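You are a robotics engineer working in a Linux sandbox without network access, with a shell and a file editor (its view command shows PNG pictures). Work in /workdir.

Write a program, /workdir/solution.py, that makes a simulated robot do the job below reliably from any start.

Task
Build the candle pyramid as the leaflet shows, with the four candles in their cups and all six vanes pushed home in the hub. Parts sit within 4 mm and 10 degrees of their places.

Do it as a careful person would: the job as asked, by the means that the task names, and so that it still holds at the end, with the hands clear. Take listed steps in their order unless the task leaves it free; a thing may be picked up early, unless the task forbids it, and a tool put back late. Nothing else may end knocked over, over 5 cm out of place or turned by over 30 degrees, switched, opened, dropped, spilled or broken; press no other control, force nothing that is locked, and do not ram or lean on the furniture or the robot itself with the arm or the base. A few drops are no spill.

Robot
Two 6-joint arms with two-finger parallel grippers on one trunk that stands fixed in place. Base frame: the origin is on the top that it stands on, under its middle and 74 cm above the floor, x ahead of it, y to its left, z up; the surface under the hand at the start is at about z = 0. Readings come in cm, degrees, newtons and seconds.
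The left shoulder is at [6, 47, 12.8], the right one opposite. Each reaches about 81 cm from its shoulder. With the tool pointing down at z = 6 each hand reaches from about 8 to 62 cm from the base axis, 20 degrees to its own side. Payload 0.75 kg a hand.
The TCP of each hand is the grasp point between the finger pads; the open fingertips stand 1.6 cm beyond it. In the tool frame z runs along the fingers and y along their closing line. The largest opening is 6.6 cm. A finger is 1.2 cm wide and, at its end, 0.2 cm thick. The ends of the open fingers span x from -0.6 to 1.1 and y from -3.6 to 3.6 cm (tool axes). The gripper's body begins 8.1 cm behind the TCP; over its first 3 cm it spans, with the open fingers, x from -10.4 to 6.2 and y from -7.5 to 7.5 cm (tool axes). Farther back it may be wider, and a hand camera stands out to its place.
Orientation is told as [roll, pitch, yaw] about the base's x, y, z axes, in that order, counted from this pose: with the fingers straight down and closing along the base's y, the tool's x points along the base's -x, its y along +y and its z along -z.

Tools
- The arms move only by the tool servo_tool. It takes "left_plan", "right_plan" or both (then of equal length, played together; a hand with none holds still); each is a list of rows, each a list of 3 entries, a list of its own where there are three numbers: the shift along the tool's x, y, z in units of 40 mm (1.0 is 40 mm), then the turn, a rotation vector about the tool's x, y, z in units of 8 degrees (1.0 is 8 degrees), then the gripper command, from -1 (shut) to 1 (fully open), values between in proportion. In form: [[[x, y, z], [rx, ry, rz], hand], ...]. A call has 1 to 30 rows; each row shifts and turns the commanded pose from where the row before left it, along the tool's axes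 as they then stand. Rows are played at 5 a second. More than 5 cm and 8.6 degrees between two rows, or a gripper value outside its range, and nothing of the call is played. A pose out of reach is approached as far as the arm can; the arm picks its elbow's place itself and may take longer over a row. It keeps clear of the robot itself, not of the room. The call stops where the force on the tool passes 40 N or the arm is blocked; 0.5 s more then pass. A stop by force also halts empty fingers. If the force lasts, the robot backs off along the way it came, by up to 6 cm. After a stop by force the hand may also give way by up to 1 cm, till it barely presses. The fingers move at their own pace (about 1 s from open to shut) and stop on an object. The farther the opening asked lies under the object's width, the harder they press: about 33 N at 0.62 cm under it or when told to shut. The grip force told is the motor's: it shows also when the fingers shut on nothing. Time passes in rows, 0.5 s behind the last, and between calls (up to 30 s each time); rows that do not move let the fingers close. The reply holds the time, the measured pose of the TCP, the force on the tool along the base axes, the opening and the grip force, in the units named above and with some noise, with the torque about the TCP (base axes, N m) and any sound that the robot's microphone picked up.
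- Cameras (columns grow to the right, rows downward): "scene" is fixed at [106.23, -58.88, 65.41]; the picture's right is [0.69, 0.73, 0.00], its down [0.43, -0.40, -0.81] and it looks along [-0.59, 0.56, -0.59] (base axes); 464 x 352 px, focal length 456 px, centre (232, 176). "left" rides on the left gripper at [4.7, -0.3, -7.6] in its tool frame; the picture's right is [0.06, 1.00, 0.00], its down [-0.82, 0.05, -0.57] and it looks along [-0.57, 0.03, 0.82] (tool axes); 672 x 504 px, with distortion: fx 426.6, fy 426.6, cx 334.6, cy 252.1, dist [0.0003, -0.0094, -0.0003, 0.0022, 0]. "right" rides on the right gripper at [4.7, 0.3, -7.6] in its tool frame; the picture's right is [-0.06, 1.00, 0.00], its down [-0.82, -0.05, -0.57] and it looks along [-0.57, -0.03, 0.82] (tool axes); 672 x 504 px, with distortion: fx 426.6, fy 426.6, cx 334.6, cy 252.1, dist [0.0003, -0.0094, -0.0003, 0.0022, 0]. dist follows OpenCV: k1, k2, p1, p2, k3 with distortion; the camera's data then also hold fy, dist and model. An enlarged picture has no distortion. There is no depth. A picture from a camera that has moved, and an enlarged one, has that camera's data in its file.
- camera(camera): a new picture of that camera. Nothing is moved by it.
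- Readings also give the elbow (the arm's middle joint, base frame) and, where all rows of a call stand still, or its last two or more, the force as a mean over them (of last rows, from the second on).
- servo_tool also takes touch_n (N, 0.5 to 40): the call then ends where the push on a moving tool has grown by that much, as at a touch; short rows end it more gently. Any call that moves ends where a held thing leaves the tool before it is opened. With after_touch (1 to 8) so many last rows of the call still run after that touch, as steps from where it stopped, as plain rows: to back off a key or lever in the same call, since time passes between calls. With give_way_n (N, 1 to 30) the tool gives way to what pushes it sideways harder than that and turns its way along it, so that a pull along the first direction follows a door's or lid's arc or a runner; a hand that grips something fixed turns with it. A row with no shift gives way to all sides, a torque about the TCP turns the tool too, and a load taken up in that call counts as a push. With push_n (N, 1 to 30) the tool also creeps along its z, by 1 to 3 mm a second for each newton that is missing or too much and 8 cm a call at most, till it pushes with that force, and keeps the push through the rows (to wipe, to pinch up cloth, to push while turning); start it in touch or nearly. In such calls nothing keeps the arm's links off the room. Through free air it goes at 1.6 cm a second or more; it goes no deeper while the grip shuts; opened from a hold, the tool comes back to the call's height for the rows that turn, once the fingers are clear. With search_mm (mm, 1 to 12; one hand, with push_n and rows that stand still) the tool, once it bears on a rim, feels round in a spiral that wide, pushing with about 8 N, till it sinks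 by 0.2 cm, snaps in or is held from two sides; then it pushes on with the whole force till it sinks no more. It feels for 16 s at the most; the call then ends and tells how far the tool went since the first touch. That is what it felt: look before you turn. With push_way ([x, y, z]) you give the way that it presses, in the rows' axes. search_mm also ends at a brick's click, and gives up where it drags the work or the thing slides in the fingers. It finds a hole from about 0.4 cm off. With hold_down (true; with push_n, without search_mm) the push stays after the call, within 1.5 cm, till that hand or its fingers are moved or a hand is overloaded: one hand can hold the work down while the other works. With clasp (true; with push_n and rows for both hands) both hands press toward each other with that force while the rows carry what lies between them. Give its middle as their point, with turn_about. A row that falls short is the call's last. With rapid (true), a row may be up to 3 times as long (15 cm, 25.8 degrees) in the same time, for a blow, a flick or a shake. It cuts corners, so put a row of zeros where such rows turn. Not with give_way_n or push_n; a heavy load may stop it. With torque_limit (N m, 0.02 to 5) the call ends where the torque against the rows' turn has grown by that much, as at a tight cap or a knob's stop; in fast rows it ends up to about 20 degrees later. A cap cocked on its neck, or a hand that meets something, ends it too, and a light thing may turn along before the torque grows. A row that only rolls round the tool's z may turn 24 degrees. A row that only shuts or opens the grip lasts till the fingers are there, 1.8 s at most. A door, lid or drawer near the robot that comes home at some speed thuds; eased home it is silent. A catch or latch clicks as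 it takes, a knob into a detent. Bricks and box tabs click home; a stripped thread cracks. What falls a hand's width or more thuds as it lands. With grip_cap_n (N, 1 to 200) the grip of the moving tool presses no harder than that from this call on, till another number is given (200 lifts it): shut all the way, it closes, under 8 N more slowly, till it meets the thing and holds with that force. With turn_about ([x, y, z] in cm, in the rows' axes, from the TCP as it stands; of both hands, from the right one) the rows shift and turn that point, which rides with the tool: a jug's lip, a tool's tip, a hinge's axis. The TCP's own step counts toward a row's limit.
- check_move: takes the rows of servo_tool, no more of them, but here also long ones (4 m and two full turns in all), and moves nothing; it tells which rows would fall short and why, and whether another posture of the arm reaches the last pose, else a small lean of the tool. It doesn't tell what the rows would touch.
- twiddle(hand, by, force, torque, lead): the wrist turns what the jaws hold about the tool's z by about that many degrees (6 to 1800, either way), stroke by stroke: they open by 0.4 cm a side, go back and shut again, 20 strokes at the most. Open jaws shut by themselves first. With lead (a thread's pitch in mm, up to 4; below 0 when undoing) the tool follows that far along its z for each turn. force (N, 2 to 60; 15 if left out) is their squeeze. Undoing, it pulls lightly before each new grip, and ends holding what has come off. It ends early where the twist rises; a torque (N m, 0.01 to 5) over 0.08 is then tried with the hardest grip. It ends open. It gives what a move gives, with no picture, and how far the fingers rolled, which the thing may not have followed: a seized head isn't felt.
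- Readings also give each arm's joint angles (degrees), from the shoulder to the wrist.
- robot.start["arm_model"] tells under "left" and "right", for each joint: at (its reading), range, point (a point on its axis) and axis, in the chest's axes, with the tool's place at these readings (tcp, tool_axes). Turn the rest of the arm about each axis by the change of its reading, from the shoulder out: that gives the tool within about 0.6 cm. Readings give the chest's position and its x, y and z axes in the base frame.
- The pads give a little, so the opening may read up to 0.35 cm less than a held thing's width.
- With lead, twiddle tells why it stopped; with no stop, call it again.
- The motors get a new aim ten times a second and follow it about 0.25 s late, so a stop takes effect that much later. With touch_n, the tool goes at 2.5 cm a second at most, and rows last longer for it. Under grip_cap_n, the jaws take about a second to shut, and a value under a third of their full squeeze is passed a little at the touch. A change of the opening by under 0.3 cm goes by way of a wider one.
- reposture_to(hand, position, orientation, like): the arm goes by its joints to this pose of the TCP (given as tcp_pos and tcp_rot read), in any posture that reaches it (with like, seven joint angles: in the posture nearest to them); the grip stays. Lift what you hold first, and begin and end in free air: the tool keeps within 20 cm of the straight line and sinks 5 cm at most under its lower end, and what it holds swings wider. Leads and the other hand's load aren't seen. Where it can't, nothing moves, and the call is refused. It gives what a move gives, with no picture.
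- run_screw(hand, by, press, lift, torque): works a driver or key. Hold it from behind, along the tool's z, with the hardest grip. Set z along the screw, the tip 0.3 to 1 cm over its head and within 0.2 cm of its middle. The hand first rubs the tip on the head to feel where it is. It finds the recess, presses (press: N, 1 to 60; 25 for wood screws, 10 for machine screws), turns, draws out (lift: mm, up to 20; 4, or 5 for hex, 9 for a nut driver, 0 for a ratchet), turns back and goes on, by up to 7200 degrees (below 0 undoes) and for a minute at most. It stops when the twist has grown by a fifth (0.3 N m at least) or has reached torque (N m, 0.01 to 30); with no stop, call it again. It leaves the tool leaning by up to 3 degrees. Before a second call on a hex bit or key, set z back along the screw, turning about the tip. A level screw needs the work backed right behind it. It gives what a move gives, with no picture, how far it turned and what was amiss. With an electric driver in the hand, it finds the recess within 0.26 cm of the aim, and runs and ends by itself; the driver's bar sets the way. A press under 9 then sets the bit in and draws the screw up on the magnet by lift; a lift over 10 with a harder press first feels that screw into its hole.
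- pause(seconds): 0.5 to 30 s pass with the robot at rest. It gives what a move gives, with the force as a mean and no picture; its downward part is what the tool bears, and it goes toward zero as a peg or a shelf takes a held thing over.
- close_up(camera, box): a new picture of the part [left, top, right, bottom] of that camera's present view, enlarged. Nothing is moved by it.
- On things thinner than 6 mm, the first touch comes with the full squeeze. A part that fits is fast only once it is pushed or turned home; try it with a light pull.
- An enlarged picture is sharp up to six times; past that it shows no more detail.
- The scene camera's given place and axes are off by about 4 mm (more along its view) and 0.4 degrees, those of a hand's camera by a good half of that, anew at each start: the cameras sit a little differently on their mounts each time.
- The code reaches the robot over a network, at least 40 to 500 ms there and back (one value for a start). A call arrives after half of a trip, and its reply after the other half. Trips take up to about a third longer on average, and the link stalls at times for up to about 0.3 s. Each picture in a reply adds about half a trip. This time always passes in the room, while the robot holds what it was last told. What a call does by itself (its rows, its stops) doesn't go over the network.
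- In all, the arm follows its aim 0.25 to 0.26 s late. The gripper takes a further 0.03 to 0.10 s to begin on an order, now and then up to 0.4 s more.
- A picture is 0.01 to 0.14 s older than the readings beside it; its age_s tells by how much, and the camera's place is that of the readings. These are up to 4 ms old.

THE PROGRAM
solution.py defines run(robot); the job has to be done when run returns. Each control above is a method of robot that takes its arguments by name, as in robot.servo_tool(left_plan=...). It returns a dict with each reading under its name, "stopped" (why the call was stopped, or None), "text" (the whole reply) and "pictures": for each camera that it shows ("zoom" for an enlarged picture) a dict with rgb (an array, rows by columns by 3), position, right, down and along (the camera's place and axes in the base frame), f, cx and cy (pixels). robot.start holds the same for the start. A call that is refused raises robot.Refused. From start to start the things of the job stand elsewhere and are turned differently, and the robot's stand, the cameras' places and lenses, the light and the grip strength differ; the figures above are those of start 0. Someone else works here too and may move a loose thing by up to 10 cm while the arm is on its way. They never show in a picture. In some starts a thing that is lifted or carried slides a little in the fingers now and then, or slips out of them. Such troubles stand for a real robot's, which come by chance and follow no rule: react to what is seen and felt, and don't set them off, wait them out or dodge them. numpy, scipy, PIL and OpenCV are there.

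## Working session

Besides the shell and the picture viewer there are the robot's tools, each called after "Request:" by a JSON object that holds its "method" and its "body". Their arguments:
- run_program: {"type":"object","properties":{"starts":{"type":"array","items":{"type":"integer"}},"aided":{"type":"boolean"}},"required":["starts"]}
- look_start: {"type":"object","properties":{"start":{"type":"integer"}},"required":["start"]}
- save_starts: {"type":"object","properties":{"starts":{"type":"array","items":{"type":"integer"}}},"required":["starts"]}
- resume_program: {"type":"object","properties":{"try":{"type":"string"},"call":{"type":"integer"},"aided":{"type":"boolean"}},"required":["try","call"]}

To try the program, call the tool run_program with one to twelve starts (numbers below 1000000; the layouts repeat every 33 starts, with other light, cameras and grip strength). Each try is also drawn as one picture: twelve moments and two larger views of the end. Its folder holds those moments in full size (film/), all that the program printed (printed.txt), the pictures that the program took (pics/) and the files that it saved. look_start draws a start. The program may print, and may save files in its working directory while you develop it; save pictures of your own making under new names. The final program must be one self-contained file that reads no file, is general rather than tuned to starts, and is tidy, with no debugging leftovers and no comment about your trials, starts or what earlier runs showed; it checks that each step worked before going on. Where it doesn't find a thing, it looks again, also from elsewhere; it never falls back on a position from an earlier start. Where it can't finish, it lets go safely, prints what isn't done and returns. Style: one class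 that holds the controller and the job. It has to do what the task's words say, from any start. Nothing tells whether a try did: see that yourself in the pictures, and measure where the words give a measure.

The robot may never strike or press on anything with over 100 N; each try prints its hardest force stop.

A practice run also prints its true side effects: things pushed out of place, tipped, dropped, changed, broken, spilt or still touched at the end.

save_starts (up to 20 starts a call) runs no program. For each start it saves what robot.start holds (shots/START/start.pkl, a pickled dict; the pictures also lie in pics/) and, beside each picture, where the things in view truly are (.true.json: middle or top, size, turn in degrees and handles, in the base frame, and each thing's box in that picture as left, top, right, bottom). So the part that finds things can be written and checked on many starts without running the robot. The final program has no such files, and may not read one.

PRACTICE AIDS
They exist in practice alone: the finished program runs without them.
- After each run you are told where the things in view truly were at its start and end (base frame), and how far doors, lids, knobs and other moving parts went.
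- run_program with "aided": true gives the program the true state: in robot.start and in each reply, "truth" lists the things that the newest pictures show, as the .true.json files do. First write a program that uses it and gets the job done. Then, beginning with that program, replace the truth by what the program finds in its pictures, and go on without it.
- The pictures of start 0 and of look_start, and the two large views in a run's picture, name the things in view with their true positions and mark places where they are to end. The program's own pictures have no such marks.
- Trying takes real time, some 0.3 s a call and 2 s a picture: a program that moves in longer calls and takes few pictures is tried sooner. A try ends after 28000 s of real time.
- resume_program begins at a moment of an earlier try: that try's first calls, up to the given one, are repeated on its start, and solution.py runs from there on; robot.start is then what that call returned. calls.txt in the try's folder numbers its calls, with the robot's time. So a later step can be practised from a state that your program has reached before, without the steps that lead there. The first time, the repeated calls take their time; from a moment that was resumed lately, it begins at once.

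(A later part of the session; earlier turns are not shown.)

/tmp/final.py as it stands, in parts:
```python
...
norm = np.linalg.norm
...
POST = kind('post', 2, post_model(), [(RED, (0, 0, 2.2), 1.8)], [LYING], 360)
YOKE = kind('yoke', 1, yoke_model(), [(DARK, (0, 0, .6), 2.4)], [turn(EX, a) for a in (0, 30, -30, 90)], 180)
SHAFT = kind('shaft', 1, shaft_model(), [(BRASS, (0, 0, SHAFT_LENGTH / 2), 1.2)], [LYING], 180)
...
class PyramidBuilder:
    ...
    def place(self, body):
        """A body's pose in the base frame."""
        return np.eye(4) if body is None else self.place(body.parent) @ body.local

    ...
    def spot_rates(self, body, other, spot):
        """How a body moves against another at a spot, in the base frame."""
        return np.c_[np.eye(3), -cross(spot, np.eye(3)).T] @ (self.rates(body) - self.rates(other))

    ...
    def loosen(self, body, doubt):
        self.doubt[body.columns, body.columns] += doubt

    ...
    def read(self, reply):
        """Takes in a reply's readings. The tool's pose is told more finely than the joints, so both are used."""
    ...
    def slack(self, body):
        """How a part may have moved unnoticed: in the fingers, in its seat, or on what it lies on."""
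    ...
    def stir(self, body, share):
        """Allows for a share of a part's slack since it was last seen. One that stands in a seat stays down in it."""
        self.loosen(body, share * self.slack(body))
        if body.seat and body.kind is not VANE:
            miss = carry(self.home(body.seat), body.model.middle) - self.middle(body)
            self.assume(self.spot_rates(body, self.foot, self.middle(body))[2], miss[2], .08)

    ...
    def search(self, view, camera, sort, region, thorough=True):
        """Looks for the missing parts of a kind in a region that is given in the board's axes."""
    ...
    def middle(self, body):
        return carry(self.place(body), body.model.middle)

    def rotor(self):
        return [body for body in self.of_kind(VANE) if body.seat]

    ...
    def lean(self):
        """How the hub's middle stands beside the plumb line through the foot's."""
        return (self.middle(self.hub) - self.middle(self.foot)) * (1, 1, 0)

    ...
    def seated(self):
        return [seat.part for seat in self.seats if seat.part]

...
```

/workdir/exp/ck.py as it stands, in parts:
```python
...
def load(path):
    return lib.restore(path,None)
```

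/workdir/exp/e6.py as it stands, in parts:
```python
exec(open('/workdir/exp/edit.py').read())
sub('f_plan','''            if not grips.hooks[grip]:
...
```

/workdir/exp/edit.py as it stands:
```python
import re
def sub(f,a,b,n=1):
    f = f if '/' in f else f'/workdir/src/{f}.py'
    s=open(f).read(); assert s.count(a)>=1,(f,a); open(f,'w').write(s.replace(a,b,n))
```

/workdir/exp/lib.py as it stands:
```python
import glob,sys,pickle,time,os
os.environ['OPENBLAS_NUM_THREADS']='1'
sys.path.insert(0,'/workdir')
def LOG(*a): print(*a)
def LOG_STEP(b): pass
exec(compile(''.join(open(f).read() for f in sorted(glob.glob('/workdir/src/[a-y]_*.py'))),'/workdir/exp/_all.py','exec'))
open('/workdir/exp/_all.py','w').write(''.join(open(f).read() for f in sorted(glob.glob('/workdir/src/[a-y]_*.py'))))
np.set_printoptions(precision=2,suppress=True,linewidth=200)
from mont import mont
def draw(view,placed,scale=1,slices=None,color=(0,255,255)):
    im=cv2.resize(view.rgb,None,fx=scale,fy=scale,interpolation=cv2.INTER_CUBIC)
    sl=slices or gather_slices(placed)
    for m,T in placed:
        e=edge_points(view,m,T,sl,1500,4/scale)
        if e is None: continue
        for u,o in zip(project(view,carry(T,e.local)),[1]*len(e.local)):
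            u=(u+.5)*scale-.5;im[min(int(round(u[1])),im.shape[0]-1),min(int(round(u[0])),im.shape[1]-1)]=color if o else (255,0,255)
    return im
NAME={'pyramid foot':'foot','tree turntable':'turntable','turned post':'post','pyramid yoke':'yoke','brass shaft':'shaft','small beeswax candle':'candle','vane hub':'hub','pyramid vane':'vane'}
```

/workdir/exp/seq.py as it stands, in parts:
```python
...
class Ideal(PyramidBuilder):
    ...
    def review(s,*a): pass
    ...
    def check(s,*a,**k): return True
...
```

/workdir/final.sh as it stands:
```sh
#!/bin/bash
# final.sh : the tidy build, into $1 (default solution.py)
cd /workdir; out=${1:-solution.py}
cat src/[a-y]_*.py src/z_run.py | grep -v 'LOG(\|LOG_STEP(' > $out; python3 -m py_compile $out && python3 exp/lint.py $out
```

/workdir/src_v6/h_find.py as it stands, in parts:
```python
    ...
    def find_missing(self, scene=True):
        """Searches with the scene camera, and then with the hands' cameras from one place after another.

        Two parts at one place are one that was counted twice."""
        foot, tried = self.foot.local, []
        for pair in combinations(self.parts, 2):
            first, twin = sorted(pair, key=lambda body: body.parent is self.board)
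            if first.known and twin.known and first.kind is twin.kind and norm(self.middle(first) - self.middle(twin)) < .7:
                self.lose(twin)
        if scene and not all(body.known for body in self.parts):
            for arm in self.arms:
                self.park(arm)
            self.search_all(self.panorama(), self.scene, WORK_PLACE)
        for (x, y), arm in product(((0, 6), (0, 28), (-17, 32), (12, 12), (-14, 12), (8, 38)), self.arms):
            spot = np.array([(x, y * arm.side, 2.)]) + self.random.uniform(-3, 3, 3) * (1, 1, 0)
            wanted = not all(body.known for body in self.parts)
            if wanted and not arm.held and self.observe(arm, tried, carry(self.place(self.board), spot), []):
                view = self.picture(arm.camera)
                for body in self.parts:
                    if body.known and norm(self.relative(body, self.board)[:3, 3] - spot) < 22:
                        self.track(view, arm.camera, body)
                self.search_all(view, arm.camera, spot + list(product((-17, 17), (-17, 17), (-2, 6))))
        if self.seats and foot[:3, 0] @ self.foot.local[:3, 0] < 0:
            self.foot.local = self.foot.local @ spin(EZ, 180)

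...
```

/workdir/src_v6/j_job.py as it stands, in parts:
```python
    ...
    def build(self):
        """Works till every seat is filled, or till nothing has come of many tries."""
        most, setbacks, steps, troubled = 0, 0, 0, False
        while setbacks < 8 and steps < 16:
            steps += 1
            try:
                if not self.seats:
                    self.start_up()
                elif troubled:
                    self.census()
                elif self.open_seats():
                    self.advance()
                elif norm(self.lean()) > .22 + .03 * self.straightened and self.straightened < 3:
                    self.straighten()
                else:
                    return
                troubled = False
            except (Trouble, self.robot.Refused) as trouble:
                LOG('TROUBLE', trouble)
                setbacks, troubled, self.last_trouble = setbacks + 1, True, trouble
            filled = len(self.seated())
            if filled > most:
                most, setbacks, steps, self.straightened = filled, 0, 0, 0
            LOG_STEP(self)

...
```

```bash
cd /workdir; env | grep -i thread; grep -l CRASH runs/03[2-7]_*/log.txt; cat exp/run1.py; for s in 128 88 82; do echo == $s; tail -25 runs/037_start$s/log.txt | cut -c1-230; done; ls runs/037_start128 | grep -v ck_; cat runs/037_start128/printed.txt | tail -5
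```

```text
SKIP = ()
def run(robot):
    b = start(robot)
    try:
        b.build()
    except Exception:
        LOG('CRASH', ' // '.join(l.strip() for l in traceback.format_exc().split('\n') if '~~' not in l and '^^' not in l)[-900:]); print('CRASH'); return
    b.finish()
== 128
[668 837s]   doubt [0.03 0.04 0.05]
[668 837s] TRUTH hub [49.0, 6.4, 20.6] t3 d[-0.14 -0.06 -0.01] | vane [44.0, 3.3, 21.9] t79 d[-0.14 -0.08  0.02] | 
[668 837s] in [-0.    0.05] [-7.1, 7.3, -4.4]
[671 842s]   look scene f1191 turn+.85/z.4/s.4 post+.91/z.9/s.5 post+.82/z1.3/s.3 yoke+.82/z2.6/s.6 cand+.85/z.2/s.5 cand+.92/z.6/s.7 cand+.80/z.3/s.5 cand+.95/z.3/s.2 hub+.92/z2.1/s.5 vane+.93/z1.0/s.7 vane+.95/z1.5/s.8 vane+.87/
[672 842s]   look left f427 turn+.87/z1.2/s.6 post?.57/z1.2/s.1 post+.85/z.9/s.1 yoke+.84/z2.6/s.3 cand+.83/z.6/s.7 cand?.83/z.1/s.0 hub+.73/z1.9/s.4 vane+.73/z2.1/s.2 vane+.89/z.9/s.6 vane+.97/z.8/s.6 vane+.92/z1.8/s.7 vane+.99/z
[673 842s]   look right f896 post+.76/z1.7/s.4 post?.78/z.1/s.1 yoke+.81/z1.5/s.7 hub+.84/z.9/s.4 vane+.90/z1.4/s.5 vane+.92/z.9/s.7 vane+.81/z1.3/s.8 vane+.85/z1.1/s.8 vane+.88/z1.2/s.8 vane+.86/z.8/s.5
[673 842s] TRUTH vane [54.0, 3.1, 21.1] t90 d[-0.05 -0.1  -0.03] | vane [54.0, 9.1, 21.0] t90 d[-0.05 -0.01  0.03] | 
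[673 842s] MISFIT tu0.1 po0.1 po0.0 yo0.0 sh0.0 ca0.2 ca0.2 ca0.2 ca0.2 hu0.0 va0.5 va0.5 va0.5 va0.5 va0.5 va0.5
[673 842s] STEP 16 cpu 70 real 2093 MB 175
[674 842s] rotor [1.99] 91.14
[674 842s]   look scene f1421 hub+.91/z.8/s.5 vane+.91/z.9/s.7 vane+.89/z.8/s.7 vane+.92/z1.1/s.6 vane+.91/z.6/s.6 vane+.95/z.8/s.8 vane+.96/z1.6/s.8
[676 848s]   look left f427 hub+.79/z1.0/s.5
[677 848s]   look scene f2270 hub+.86/z1.6/s.5
[677 848s] moved [-0.02  0.09 -0.06] [ 0.08  0.02 -0.01]
[678 849s]   home_in [-0.12  0.07 -0.23]
[679 852s]   home_in [ 0.09  0.11 -0.22]
[681 854s]   home_in [ 0.1  -0.02  0.18]
[683 856s]   home_in [-0.09  0.04 -0.14]
[684 857s] gripped hub 1.57 1.55 8.6 0
[688 861s]   look scene f1218 turn+.84/z.2/s.4 post+.94/z.5/s.4 post+.91/z.8/s.3 yoke+.85/z1.4/s.7 cand+.88/z.6/s.7 cand+.94/z.5/s.7 cand+.83/z.5/s.5 cand+.98/z.2/s.3 hub+.92/z1.6/s.5 vane+.95/z1.0/s.7 vane+.90/z.8/s.8 vane+.68/z.
[689 861s]   look left f427 post?1.00/z.7/s.1 yoke+.85/z1.4/s.3 hub+.82/z1.7/s.5 vane+.94/z1.0/s.5 vane?.99/z.9/s.3 vane+.95/z1.3/s.6 vane+.94/z1.4/s.5 vane+.87/z1.6/s.5 vane+.81/z1.0/s.7
[690 861s]   look right f894 post+.77/z1.3/s.4 post-.18/z3.0/s.7 yoke+.82/z1.7/s.7 hub+.81/z1.8/s.4 vane+.91/z1.8/s.5 vane+.94/z.9/s.7 vane+.83/z1.0/s.8 vane+.79/z2.0/s.7 vane+.90/z1.9/s.8 vane+.84/z1.1/s.5
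[690 861s] TRUTH vane [53.6, 3.1, 21.2] t88 d[-0.04 -0.08 -0.01] | vane [53.6, 9.1, 21.1] t89 d[-0.05  0.01  0.07] | 
[690 861s] MISFIT tu0.0 po0.1 po0.2 yo0.1 sh0.0 ca0.2 ca0.3 ca0.2 ca0.2 hu0.0 va0.4 va0.5 va0.5 va0.5 va0.5 va0.5
[690 861s] STEP 16 cpu 72 real 2138 MB 175
== 88
[711 1036s]   look left f427 hub+.75/z2.3/s.2 vane+.66/z.5/s.6
[712 1036s]   look scene f2353 hub+.87/z2.1/s.4 vane+.87/z.5/s.1
[713 1036s]   look right f679 hub+.83/z1.7/s.4 vane+.86/z1.7/s.6
[713 1036s]   doubt [0.02 0.03 0.04]
[713 1036s] TRUTH hub [44.8, 6.4, 20.6] t3 d[ 0.11 -0.02  0.  ] | vane [40.2, 10.0, 21.9] t79 d[ 0.04 -0.04  0.02] | 
[713 1036s] in [-0.02  0.07] [-9.8, 6.3, -3.8]
[716 1040s]   look scene f1253 turn+.85/z.7/s.5 post+.92/z1.2/s.6 post+.91/z1.2/s.3 yoke+.92/z3.6/s.6 cand+.88/z.5/s.6 cand+.91/z.6/s.7 cand+.91/z1.0/s.7 cand+.80/z.1/s.3 hub+.89/z3.2/s.5 vane+.85/z1.1/s.8 vane+.93/z1.1/s.7 vane+.
[717 1040s]   look left f427 turn+.92/z1.0/s.5 post?.75/z.7/s.0 yoke+.97/z1.3/s.2 cand+.70/z.4/s.6 hub+.84/z1.4/s.4 vane+.85/z1.0/s.2 vane+.94/z1.3/s.5 vane+.92/z2.1/s.6 vane+.91/z1.6/s.7 vane+.95/z2.8/s.6
[718 1040s]   look right f663 post?.70/z1.1/s.2 yoke+.86/z1.0/s.4 hub+.78/z1.4/s.4 vane+.76/z1.1/s.6 vane+.85/z1.2/s.5 vane+.87/z2.2/s.7 vane+.87/z1.7/s.8 vane+.94/z.7/s.6 vane+.83/z2.7/s.8
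[718 1040s] TRUTH vane [43.7, 0.6, 21.2] t87 d[ 0.13 -0.1   0.02] | vane [49.1, 2.8, 21.0] t90 d[ 0.15 -0.12  0.05] | 
[718 1040s] MISFIT tu0.0 po0.1 po0.1 yo0.1 sh0.1 ca0.3 ca0.4 ca0.3 ca0.3 hu0.1 va0.5 va0.5 va0.5 va0.5 va0.5 va0.5
[718 1040s] STEP 16 cpu 115 real 2477 MB 173
[719 1040s] rotor [1.77] 21.83
[719 1040s]   look scene f1459 hub+.87/z1.0/s.5 vane+.93/z1.1/s.7 vane+.85/z.8/s.2 vane+.87/z.6/s.8 vane+.87/z.8/s.3 vane+.91/z1.7/s.9 vane+.92/z.4/s.6
[723 1053s]   look right f427 hub+.77/z1.4/s.4
[724 1053s]   look scene f2370 hub+.86/z2.0/s.5
[724 1053s] moved [ 0.06  0.   -0.02] [-0.21  0.15 -0.25]
[725 1055s]   home_in [-0.02  0.14 -0.06]
[726 1058s]   home_in [ 0.06 -0.03  0.13]
[727 1059s] gripped hub 1.59 1.55 7.2 0
[731 1064s]   look scene f1270 turn+.87/z.4/s.5 post+.89/z.4/s.5 post?.79/z.4/s.3 yoke+.91/z.8/s.6 cand+.89/z.3/s.6 cand+.96/z.5/s.7 cand+.95/z.7/s.7 cand+.99/z.2/s.2 hub+.87/z1.5/s.5 vane+.88/z.5/s.8 vane+.94/z.8/s.7 vane+.85/z.5
[733 1064s]   look right f427 yoke?.63/z.7/s.2 hub+.76/z1.6/s.4 vane+.73/z1.4/s.4 vane+.78/z1.3/s.5 vane+.84/z1.8/s.8 vane+.92/z.6/s.4 vane+.95/z1.2/s.5 vane+.84/z2.7/s.7
[733 1064s] TRUTH vane [43.6, 1.1, 21.4] t86 d[ 0.02 -0.08 -0.08] | vane [49.0, 3.2, 21.2] t89 d[ 0.12 -0.11 -0.02] | 
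[733 1064s] MISFIT tu0.0 po0.2 po0.1 yo0.2 sh0.0 ca0.3 ca0.4 ca0.2 ca0.4 hu0.0 va0.5 va0.5 va0.5 va0.5 va0.5 va0.4
[733 1064s] STEP 16 cpu 117 real 2522 MB 173
== 82
[660 816s]   look scene f1270 turn+.81/z.6/s.5 post+.92/z.1/s.4 post?.50/z.4/s.3 yoke+.80/z.7/s.4 cand+.99/z.5/s.2 cand?.98/z.4/s.2 cand+.85/z.4/s.8 cand+.83/z.7/s.6 hub+.84/z4.7/s.5 vane+.88/z1.4/s.8 vane+.82/z.7/s.7 vane+.92/z.7
[661 816s]   look left f427 turn+.89/z.7/s.5 yoke+.83/z1.1/s.2 cand+.85/z.5/s.9 hub+.85/z2.9/s.4 vane+.95/z1.7/s.7 vane+.96/z.8/s.1 vane+.88/z1.3/s.6 vane+.82/z1.3/s.2 vane+.87/z1.0/s.7 vane+.95/z1.1/s.6
[662 816s]   look right f718 post+.87/z.7/s.3 yoke+.76/z1.2/s.4 hub+.87/z1.4/s.4 vane+.94/z1.0/s.8 vane+.93/z2.3/s.8 vane+.97/z.7/s.5 vane+.74/z.9/s.4 vane+.93/z1.3/s.7 vane+.87/z1.3/s.8
[662 816s] TRUTH vane [46.6, 12.7, 21.3] t87 d[-0.19  0.24  0.04] | vane [41.5, 9.3, 21.4] t85 d[-0.2   0.17  0.04] | 
[662 816s] MISFIT tu0.1 po0.0 po0.0 yo0.0 sh0.0 ca0.2 ca0.2 ca0.3 ca0.3 hu0.0 va0.5 va0.5 va0.5 va0.5 va0.5 va0.5
[662 816s] STEP 16 cpu 67 real 2105 MB 224
[663 816s] rotor [1.43] -145.32
[663 816s]   look scene f1310 hub+.85/z1.3/s.5 vane+.75/z.7/s.7 vane+.84/z1.0/s.6 vane+.90/z1.3/s.8 vane+.78/z1.0/s.8 vane+.83/z1.0/s.8 vane+.88/z1.2/s.9
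[665 822s]   look left f427 hub+.82/z.9/s.5
[666 822s]   look scene f2301 hub+.80/z2.0/s.5
[666 822s] moved [-0.03 -0.   -0.01] [ 0.04  0.11 -0.19]
[667 823s]   home_in [0.04 0.06 0.04]
[668 826s]   home_in [ 0.02  0.11 -0.04]
[669 827s] gripped hub 1.57 1.55 6.2 0
[673 831s]   look scene f1256 turn+.78/z.5/s.5 post+.90/z.3/s.4 post?.70/z.5/s.2 yoke+.69/z.9/s.6 cand+.92/z.5/s.4 cand?.98/z.1/s.2 cand+.74/z.6/s.7 cand+.88/z.5/s.6 hub+.86/z1.7/s.5 vane+.89/z.9/s.8 vane+.89/z.4/s.8 vane+.84/z1.2
[674 831s]   look left f427 post?.55/z.3/s.1 yoke?.61/z.6/s.2 hub+.84/z.7/s.5 vane+.90/z1.5/s.8 vane+.96/z.8/s.2 vane+.94/z.5/s.3 vane+.82/z1.3/s.7 vane+.97/z.9/s.6 vane+1.00/z.5/s.4
[675 831s]   look right f717 post?.86/z.6/s.3 post?.75/z.1/s1.0 yoke-.64/z.8/s.4 hub+.85/z1.7/s.4 vane+.96/z1.5/s.8 vane+.95/z2.0/s.8 vane+.97/z.9/s.5 vane+.70/z1.1/s.4 vane+.94/z1.5/s.7 vane+.85/z1.0/s.8
[675 831s] review candle (None, None, None) 0.16
[676 831s]   look scene f2301 cand?.67/z.6/s.2
[678 837s]   look left f665 cand+.85/z.5/s.8
[680 840s]   look right f1043 cand+.86/z1.2/s.7
[682 842s]   look left f667 cand+.83/z.4/s.8
[682 842s] TRUTH vane [46.6, 12.7, 21.3] t87 d[-0.22  0.29  0.  ] | vane [41.5, 9.4, 21.4] t86 d[-0.24  0.21 -0.04] | 
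[682 842s] MISFIT tu0.0 po0.1 po0.0 yo0.3 sh0.0 ca0.3 ca0.3 ca0.3 ca0.3 hu0.0 va0.5 va0.5 va0.5 va0.5 va0.5 va0.5
[682 842s] STEP 16 cpu 69 real 2163 MB 224
calls.txt
film
film.png
log.txt
ov
pics
printed.txt
solution.py
The pyramid is built.
```

```bash
cd /workdir; cat exp/dev.py | head -120; cat exp/ck.py; ls runs/037_start128 | grep ck_ | tail -3; grep "TRUTH.*foot" runs/037_start128/log.txt | tail -2 | cut -c1-300
```

```text
# ================================================================ DEV HARNESS
import resource, io, pickle, time, os, sys, traceback, re
np.set_printoptions(precision=2, suppress=True, linewidth=220)
NAME={'pyramid foot':'foot','tree turntable':'turntable','turned post':'post','pyramid yoke':'yoke','brass shaft':'shaft','small beeswax candle':'candle','vane hub':'hub','pyramid vane':'vane'}
_S = Record(calls=0, t=0., out=None, pics=0, truth=None, t0=time.time())
def LOG(*a):
    if _S.out is None: _S.out = open('log.txt', 'a')
    a = [np.round(x, 2) if isinstance(x, (float, np.floating)) else x for x in a]
    print(f'[{_S.calls} {_S.t:.0f}s]', *[str(x).replace('\n', '') for x in a], file=_S.out, flush=True)
def draw(view, placed, slices, scale=1, colors=None):
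    im = cv2.resize(view.rgb, None, fx=scale, fy=scale, interpolation=cv2.INTER_CUBIC)
    for k, (m, T) in enumerate(placed):
        e = edge_points(view, m, T, slices, 1500, 4 / scale)
        if e is None: continue
        for u in project(view, carry(T, e.local)):
            u = (u + .5) * scale - .5
            im[min(int(round(u[1])), im.shape[0] - 1), min(int(round(u[0])), im.shape[1] - 1)] = colors[k] if colors else (0, 255, 255)
    return im
class Spy:
    def __init__(s, robot): s.r = robot; s.start = robot.start; s.Refused = robot.Refused
    def __getattr__(s, name):
        def call(**k):
            r = getattr(s.r, name)(**k); _S.calls += 1; _S.t = r.get('t', _S.t)
            if r.get('truth'): _S.truth = r['truth']
            extra = [l for l in r['text'].split('\n') if l.strip() and not re.match(r'(t:|left_|right_|chest|(left|right) joints allow|Picture|picture|hardest press|stops so far)', l)]
            if name not in ('camera', 'close_up') and (extra or r['stopped']): LOG('TEXT', name, r['stopped'], ' | '.join(extra)[:400])
            return r
        return call
def _globals():
    g = {}
    for k in KINDS:
        g['k' + k.name] = k; g['m' + k.name] = k.model
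    return g
class _P(pickle.Pickler):
    def persistent_id(s, o):
        if isinstance(o, Spy): return 'robot'
        if o is Record: return 'Record'
        if isinstance(o, Record):
            for n, v in _globals().items():
                if v is o: return n
def checkpoint(b, tag):
    d = dict(b.__dict__); d['reply'] = None
    with open(f'ck_{_S.calls:04d}_{tag}.pkl', 'wb') as f: _P(f).dump(d)
def restore(path, robot):
    class U(pickle.Unpickler):
        def persistent_load(s, n): return robot if n == 'robot' else Record if n == 'Record' else _globals()[n]
    b = Dev.__new__(Dev); b.__dict__.update(U(open(path, 'rb')).load())
    return b
class Dev(PyramidBuilder):
    def picture(self, camera, points=None):
        self.flush()
        q0 = [a.q for a in self.arms]
        v = super().picture(camera, points)
        for a, q in zip(self.arms, q0):
            if VERBOSE and np.abs(a.q - q).max() > .08: LOG('  crept', a.name, a.q - q)
        _S.view = v, camera, [], _S.calls
        return v
    def flush(self):
        if getattr(_S, 'view', None) and _S.view[2]:
            v, c, L, n = _S.view; os.makedirs('ov', exist_ok=True)
            eye = inverse(self.place(c))
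            if _S.calls == n:
                sl0 = gather_slices([(m, eye @ T) for m, T in self.solids([a for a in self.arms if a.camera is c]) + [(a.hand.model, self.place(a.hand)) for a in self.arms]])
                im = draw(v, [(b.model, self.relative(b, c)) for b, _, _ in L], sl0, 1, [{True: (0, 255, 255), False: (255, 0, 0), None: (255, 255, 0)}[r] for _, r, _ in L])
                cv2.imwrite(f'ov/{n:04d}_{c.name}.jpg', im[..., ::-1], [1, 93])
            LOG('  look', c.name, f'f{v.f:.0f}', ' '.join(t for *_, t in L))
        _S.view = None
    def try_fit(self, *a, **k):
        r = super().try_fit(*a, **k); _S.fits = getattr(_S, 'fits', [])[-3:] + [r]
        return r
    def take_fit(self, r):
        _S.taken = r; super().take_fit(r)
    def track(self, view, camera, body, *a, **k):
        _S.fits = []; ok = super().track(view, camera, body, *a, **k); r = _S.taken if ok else _S.fits[0]
        if getattr(_S, 'view', None) and r is not None:
            pre = '' if r is _S.fits[0] else f'{_S.fits[0].score:.2f}>' + '>' * (_S.fits.index(r) - 1)
            _S.view[2].append((body, ok, f"{body.name[:4]}{ {True:'+',False:'-',None:'?'}[ok]}{pre}{r.score:.2f}/z{norm(r.z):.1f}/s{r.share:.1f}".replace('0.', '.')))
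        return ok
    def look(self, *a, **k):
        r = super().look(*a, **k); self.flush(); return r
    def play(self, *a, **k):
        self.flush(); return super().play(*a, **k)
    def compare(self, bodies=None):
        if not _S.truth: return
        out = ''
        for b in bodies or self.parts:
            c = carry(self.place(b), b.model.middle); ts = [t for t in _S.truth if NAME.get(t['name']) == b.name]
            if ts and b.known:
                t = min(ts, key=lambda t: norm(c - t['centre'])); out += f"{b.name} " + (f"{t['centre']} t{t['tilt']} " if bodies else '') + f"d{np.round(c - t['centre'], 2)} | "
        LOG('TRUTH', out)
    def watch(self, arm, seat, stage, *a, **k):
        r = super().watch(arm, seat, stage, *a, **k); self.compare([*stage[1], arm.held]); return r
    def review(self, bodies):
        try: return super().review(bodies)
        finally: self.compare(bodies[-2:]); LOG('MISFIT', ' '.join(f'{b.name[:2]}{self.misfit(b, b.seat):.1f}' for b in bodies if b.seat))
    def plan_seats(self):
        super().plan_seats(); self.seats = [s for s in self.seats if s.kind.name not in SKIP]
    def start_up(self):
        super().start_up(); self.flush(); self.compare()
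def LOG_STEP(b):
    b.flush(); n = sum(s.part is not None for s in b.seats)
    t, b.last_trouble = b.last_trouble, str(b.last_trouble); checkpoint(b, str(n))
    LOG('STEP', n, 'cpu', round(time.process_time()), 'real', round(time.time() - _S.t0), 'MB', resource.getrusage(0).ru_maxrss // 1024)
def start(robot):
    spy = Spy(robot); LOG('start')
    if robot.start['t'] > .5:
        path = open('/workdir/resume.txt').read().strip(); b = restore(path, spy); _S.calls = int(os.path.basename(path)[3:7])
        b.read(robot.start)
    else:
        b = Dev(spy)
    return b
VERBOSE = False
SKIP = ()
from lib import *
import lib,io
exec(open('/workdir/exp/dev.py').read().replace("def LOG(*a):","def _LOG(*a):"),lib.__dict__)
from lib import *
def load(path):
    return lib.restore(path,None)
ck_0643_15.pkl
ck_0673_16.pkl
ck_0690_16.pkl
[339 458s] TRUTH foot [48.1, 5.9, 2.9] t0 d[-0.04  0.06  0.  ] | candle [43.4, 1.3, 6.5] t1 d[-0.07  0.07 -0.01] | 
[345 463s] TRUTH foot [48.1, 5.9, 2.9] t0 d[-0.04  0.07 -0.  ] | candle [43.5, 1.4, 5.9] t3 d[-0.04  0.08  0.09] | 
```

```bash
cd /workdir/exp; cat > t50.py <<'E'
from ck import *
import glob,re,sys
for run in sorted(glob.glob('../runs/03[67]_*')):
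    cks=sorted(glob.glob(run+'/ck_*'))
    try: b=load(cks[-1])
    except Exception as e: print(run,e); continue
    L=open(run+'/log.txt').read().split('\n')
    ft=[l for l in L if 'TRUTH foot [' in l][-1]
    f=np.array(eval(re.search(r'foot (\[.*?\])',ft).group(1)))
    vs=[l for l in L if 'TRUTH vane [' in l]
    if not vs: continue
    ds=[np.array(x.split(),float) for x in re.findall(r' d\[(.*?)\]',vs[-1])]
    dv=np.mean(ds,0); df=b.middle(b.foot)-f
    r=b.spot_rates(b.hub,None,b.middle(b.hub))-b.spot_rates(b.foot,None,b.middle(b.foot))
    sd=np.sqrt(np.diag(r@b.doubt@r.T))
    err=(dv-df)[:2]; est=b.lean()[:2]
    rot=np.mean([b.middle(v) for v in b.rotor()],0)-b.middle(b.foot)
    print(run[8:],'est',est,'rot',rot[:2],'err',err,'true %.2f'%norm(rot[:2]-err),'sd',sd[:2],'n',b.straightened, 'footz',b.place(b.foot)[:2,2]*18)
E
python3 t50.py
```

```text
036_start102 est [ 0.16 -0.02] rot [ 0.14 -0.04] err [-0.1   0.02] true 0.26 sd [0.03 0.03] n 0 footz [ 0.01 -0.02]
036_start133 est [0.09 0.22] rot [0.09 0.21] err [-0.11 -0.1 ] true 0.38 sd [0.11 0.11] n 1 footz [0.07 0.11]
036_start134 est [0.19 0.19] rot [0.2 0.2] err [0.04 0.01] true 0.25 sd [0.1 0.1] n 0 footz [0.07 0.11]
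036_start140 est [-0.02  0.03] rot [-0.02  0.01] err [-0.65  2.96] true 3.02 sd [0.11 0.11] n 1 footz [0.02 0.03]
036_start152 est [-0.04 -0.1 ] rot [-0.02 -0.1 ] err [ 2.79 -1.45] true 3.11 sd [0.1 0.1] n 1 footz [ 0.06 -0.09]
036_start158 est [ 0.2  -0.26] rot [ 0.23 -0.24] err [-2.65  1.43] true 3.33 sd [0.04 0.04] n 0 footz [ 0.03 -0.06]
036_start195 est [0.05 0.16] rot [0.06 0.17] err [2.12 2.12] true 2.84 sd [0.11 0.1 ] n 1 footz [-0.02  0.13]
036_start70 est [-0.04 -0.03] rot [-0.02 -0.03] err [-0.08 -0.02] true 0.06 sd [0.1 0.1] n 1 footz [ 0.07 -0.05]
036_start79 est [0.2 0.1] rot [0.2  0.11] err [1.71 2.45] true 2.78 sd [0.04 0.04] n 0 footz [-0.02 -0.07]
036_start83 est [ 0.46 -0.18] rot [ 0.55 -0.23] err [ 2.83 -0.22] true 2.28 sd [0.1 0.1] n 0 footz [ 0.28 -0.03]
036_start99 est [0.14 0.14] rot [0.15 0.14] err [-3.04 -0.3 ] true 3.23 sd [0.12 0.13] n 1 footz [0.08 0.04]
037_start106 est [-0.05 -0.17] rot [-0.04 -0.2 ] err [0.02 0.08] true 0.29 sd [0.09 0.1 ] n 1 footz [-0.   -0.12]
037_start109 est [ 0.01 -0.17] rot [ 0.04 -0.19] err [0.06 0.06] true 0.25 sd [0.1 0.1] n 1 footz [-0.03 -0.07]
037_start120 est [0.01 0.2 ] rot [0.01 0.17] err [-0.11  0.03] true 0.19 sd [0.04 0.04] n 0 footz [0.08 0.08]
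037_start128 est [0.18 0.11] rot [0.19 0.11] err [-0.04 -0.08] true 0.30 sd [0.11 0.12] n 1 footz [0.11 0.  ]
037_start170 est [-0.03  0.21] rot [-0.02  0.18] err [0.01 0.11] true 0.08 sd [0.03 0.03] n 0 footz [-0.02 -0.01]
037_start189 est [0.14 0.15] rot [0.16 0.15] err [1.87 2.33] true 2.77 sd [0.13 0.14] n 2 footz [0.13 0.14]
037_start228 est [-0.07  0.08] rot [-0.05  0.06] err [0.06 0.05] true 0.12 sd [0.11 0.12] n 1 footz [0.03 0.06]
037_start72 est [ 0.14 -0.03] rot [ 0.15 -0.03] err [-0.11 -0.06] true 0.26 sd [0.11 0.12] n 1 footz [ 0.12 -0.14]
037_start77 est [-0.01  0.19] rot [-0.    0.21] err [-0.08 -0.03] true 0.25 sd [0.15 0.14] n 2 footz [0.09 0.26]
037_start82 est [ 0.13 -0.16] rot [ 0.18 -0.17] err [-0.11  0.04] true 0.36 sd [0.11 0.12] n 1 footz [ 0.08 -0.11]
037_start84 est [ 0.19 -0.04] rot [ 0.19 -0.02] err [-0.  0.] true 0.19 sd [0.11 0.13] n 1 footz [ 0.17 -0.01]
037_start88 est [ 0.18 -0.  ] rot [ 0.23 -0.03] err [-0.08 -0.01] true 0.31 sd [0.12 0.13] n 1 footz [ 0.1 -0.1]
```

```bash
cd /workdir; python3 - <<'E'
exec(open('/workdir/exp/edit.py').read())
sub('i_hand', """        for body in self.parts:
            self.loosen(body, self.slack(body) * (4 if body.kind in (POST, YOKE, SHAFT) else .5))
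        self.review(self.seated())""", """        self.stir(self.foot, .1)
        self.check(self.foot)
        for body in self.seated():
            self.loosen(body, self.slack(body) * (4 if body.kind in (POST, YOKE, SHAFT) else .5))
        self.review(self.seated())""")
sub('j_job', "self.straightened and self.straightened < 3:", "self.straightened and self.straightened < 5:")
sub('j_job', """            except (Trouble, self.robot.Refused) as trouble:
                setbacks""", """            except (Trouble, self.robot.Refused, np.linalg.LinAlgError) as trouble:
                setbacks""")
E
grep -n "LinAlg" src/*.py; ./final.sh; cd exp; cat lib.py | head; timeout 400 python3 seq.py 3 2>&1 | tail -5
```

```text
unused globals ['run']
unused methods Record []
unused methods Trouble []
unused methods PyramidBuilder []
unused fields []
2618 lines; long: []
import glob,sys,pickle,time,os
os.environ['OPENBLAS_NUM_THREADS']='1'
sys.path.insert(0,'/workdir')
def LOG(*a): print(*a)
def LOG_STEP(b): pass
exec(compile(''.join(open(f).read() for f in sorted(glob.glob('/workdir/src/[a-y]_*.py'))),'/workdir/exp/_all.py','exec'))
open('/workdir/exp/_all.py','w').write(''.join(open(f).read() for f in sorted(glob.glob('/workdir/src/[a-y]_*.py'))))
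np.set_printoptions(precision=2,suppress=True,linewidth=200)
from mont import mont
def draw(view,placed,scale=1,slices=None,color=(0,255,255)):
3 yoR4> tuR0 poR2 poR2 yoR1 shR3 caR0> caL0 caR0 caR3 caR0 huR1 vaL0 -60 vaL0 -60 vaL0 -60 vaL0 -60 vaL0 -60 vaL1 27s 138MB Traceback (most recent call last):
  File "<stdin>", line 10, in <module>
  File "<string>", line 4, in sub
AssertionError: ('/workdir/src/j_job.py', '            except (Trouble, self.robot.Refused) as trouble:\n                setbacks')
```

```bash
cd /workdir; grep -n -A3 "except (Trouble" src/j_job.py; python3 - <<'E'
s=open('/workdir/src/j_job.py').read()
s=s.replace("except (Trouble, self.robot.Refused) as trouble:","except (Trouble, self.robot.Refused, np.linalg.LinAlgError) as trouble:",1)
open('/workdir/src/j_job.py','w').write(s)
E
./final.sh; diff -r src src_v6; grep -n "truth\|LOG\|open(\|environ" solution.py; python3 -c "import numpy; numpy.show_config()" | grep -i -m3 "openblas"
```

```text
262:            except (Trouble, self.robot.Refused) as trouble:
263-                LOG('TROUBLE', trouble)
264-                setbacks, troubled, self.last_trouble = setbacks + 1, True, trouble
265-            filled = len(self.seated())
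--
276:            except (Trouble, self.robot.Refused) as trouble:
277-                print(f'The {arm.name} hand is not clear: {trouble}.')
278-        undone = [seat.kind.name for seat in self.seats if not seat.part or self.misfit(seat.part, seat) > 1.1]
279-        if self.hub.seat and norm(self.lean()) > .4:
unused globals ['run']
unused methods Record []
unused methods Trouble []
unused methods PyramidBuilder []
unused fields []
2618 lines; long: []
diff -r src/i_hand.py src_v6/i_hand.py
287,289c287
<         self.stir(self.foot, .1)
<         self.check(self.foot)
<         for body in self.seated():
---
>         for body in self.parts:
diff -r src/j_job.py src_v6/j_job.py
257c257
<                 elif norm(self.lean()) > .22 + .03 * self.straightened and self.straightened < 5:
---
>                 elif norm(self.lean()) > .22 + .03 * self.straightened and self.straightened < 3:
262c262
<             except (Trouble, self.robot.Refused, np.linalg.LinAlgError) as trouble:
---
>             except (Trouble, self.robot.Refused) as trouble:
      "name": "scipy-openblas",
numpy/__config__.py:155: UserWarning: Install `pyyaml` for better output
  warnings.warn("Install `pyyaml` for better output", stacklevel=1)
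```

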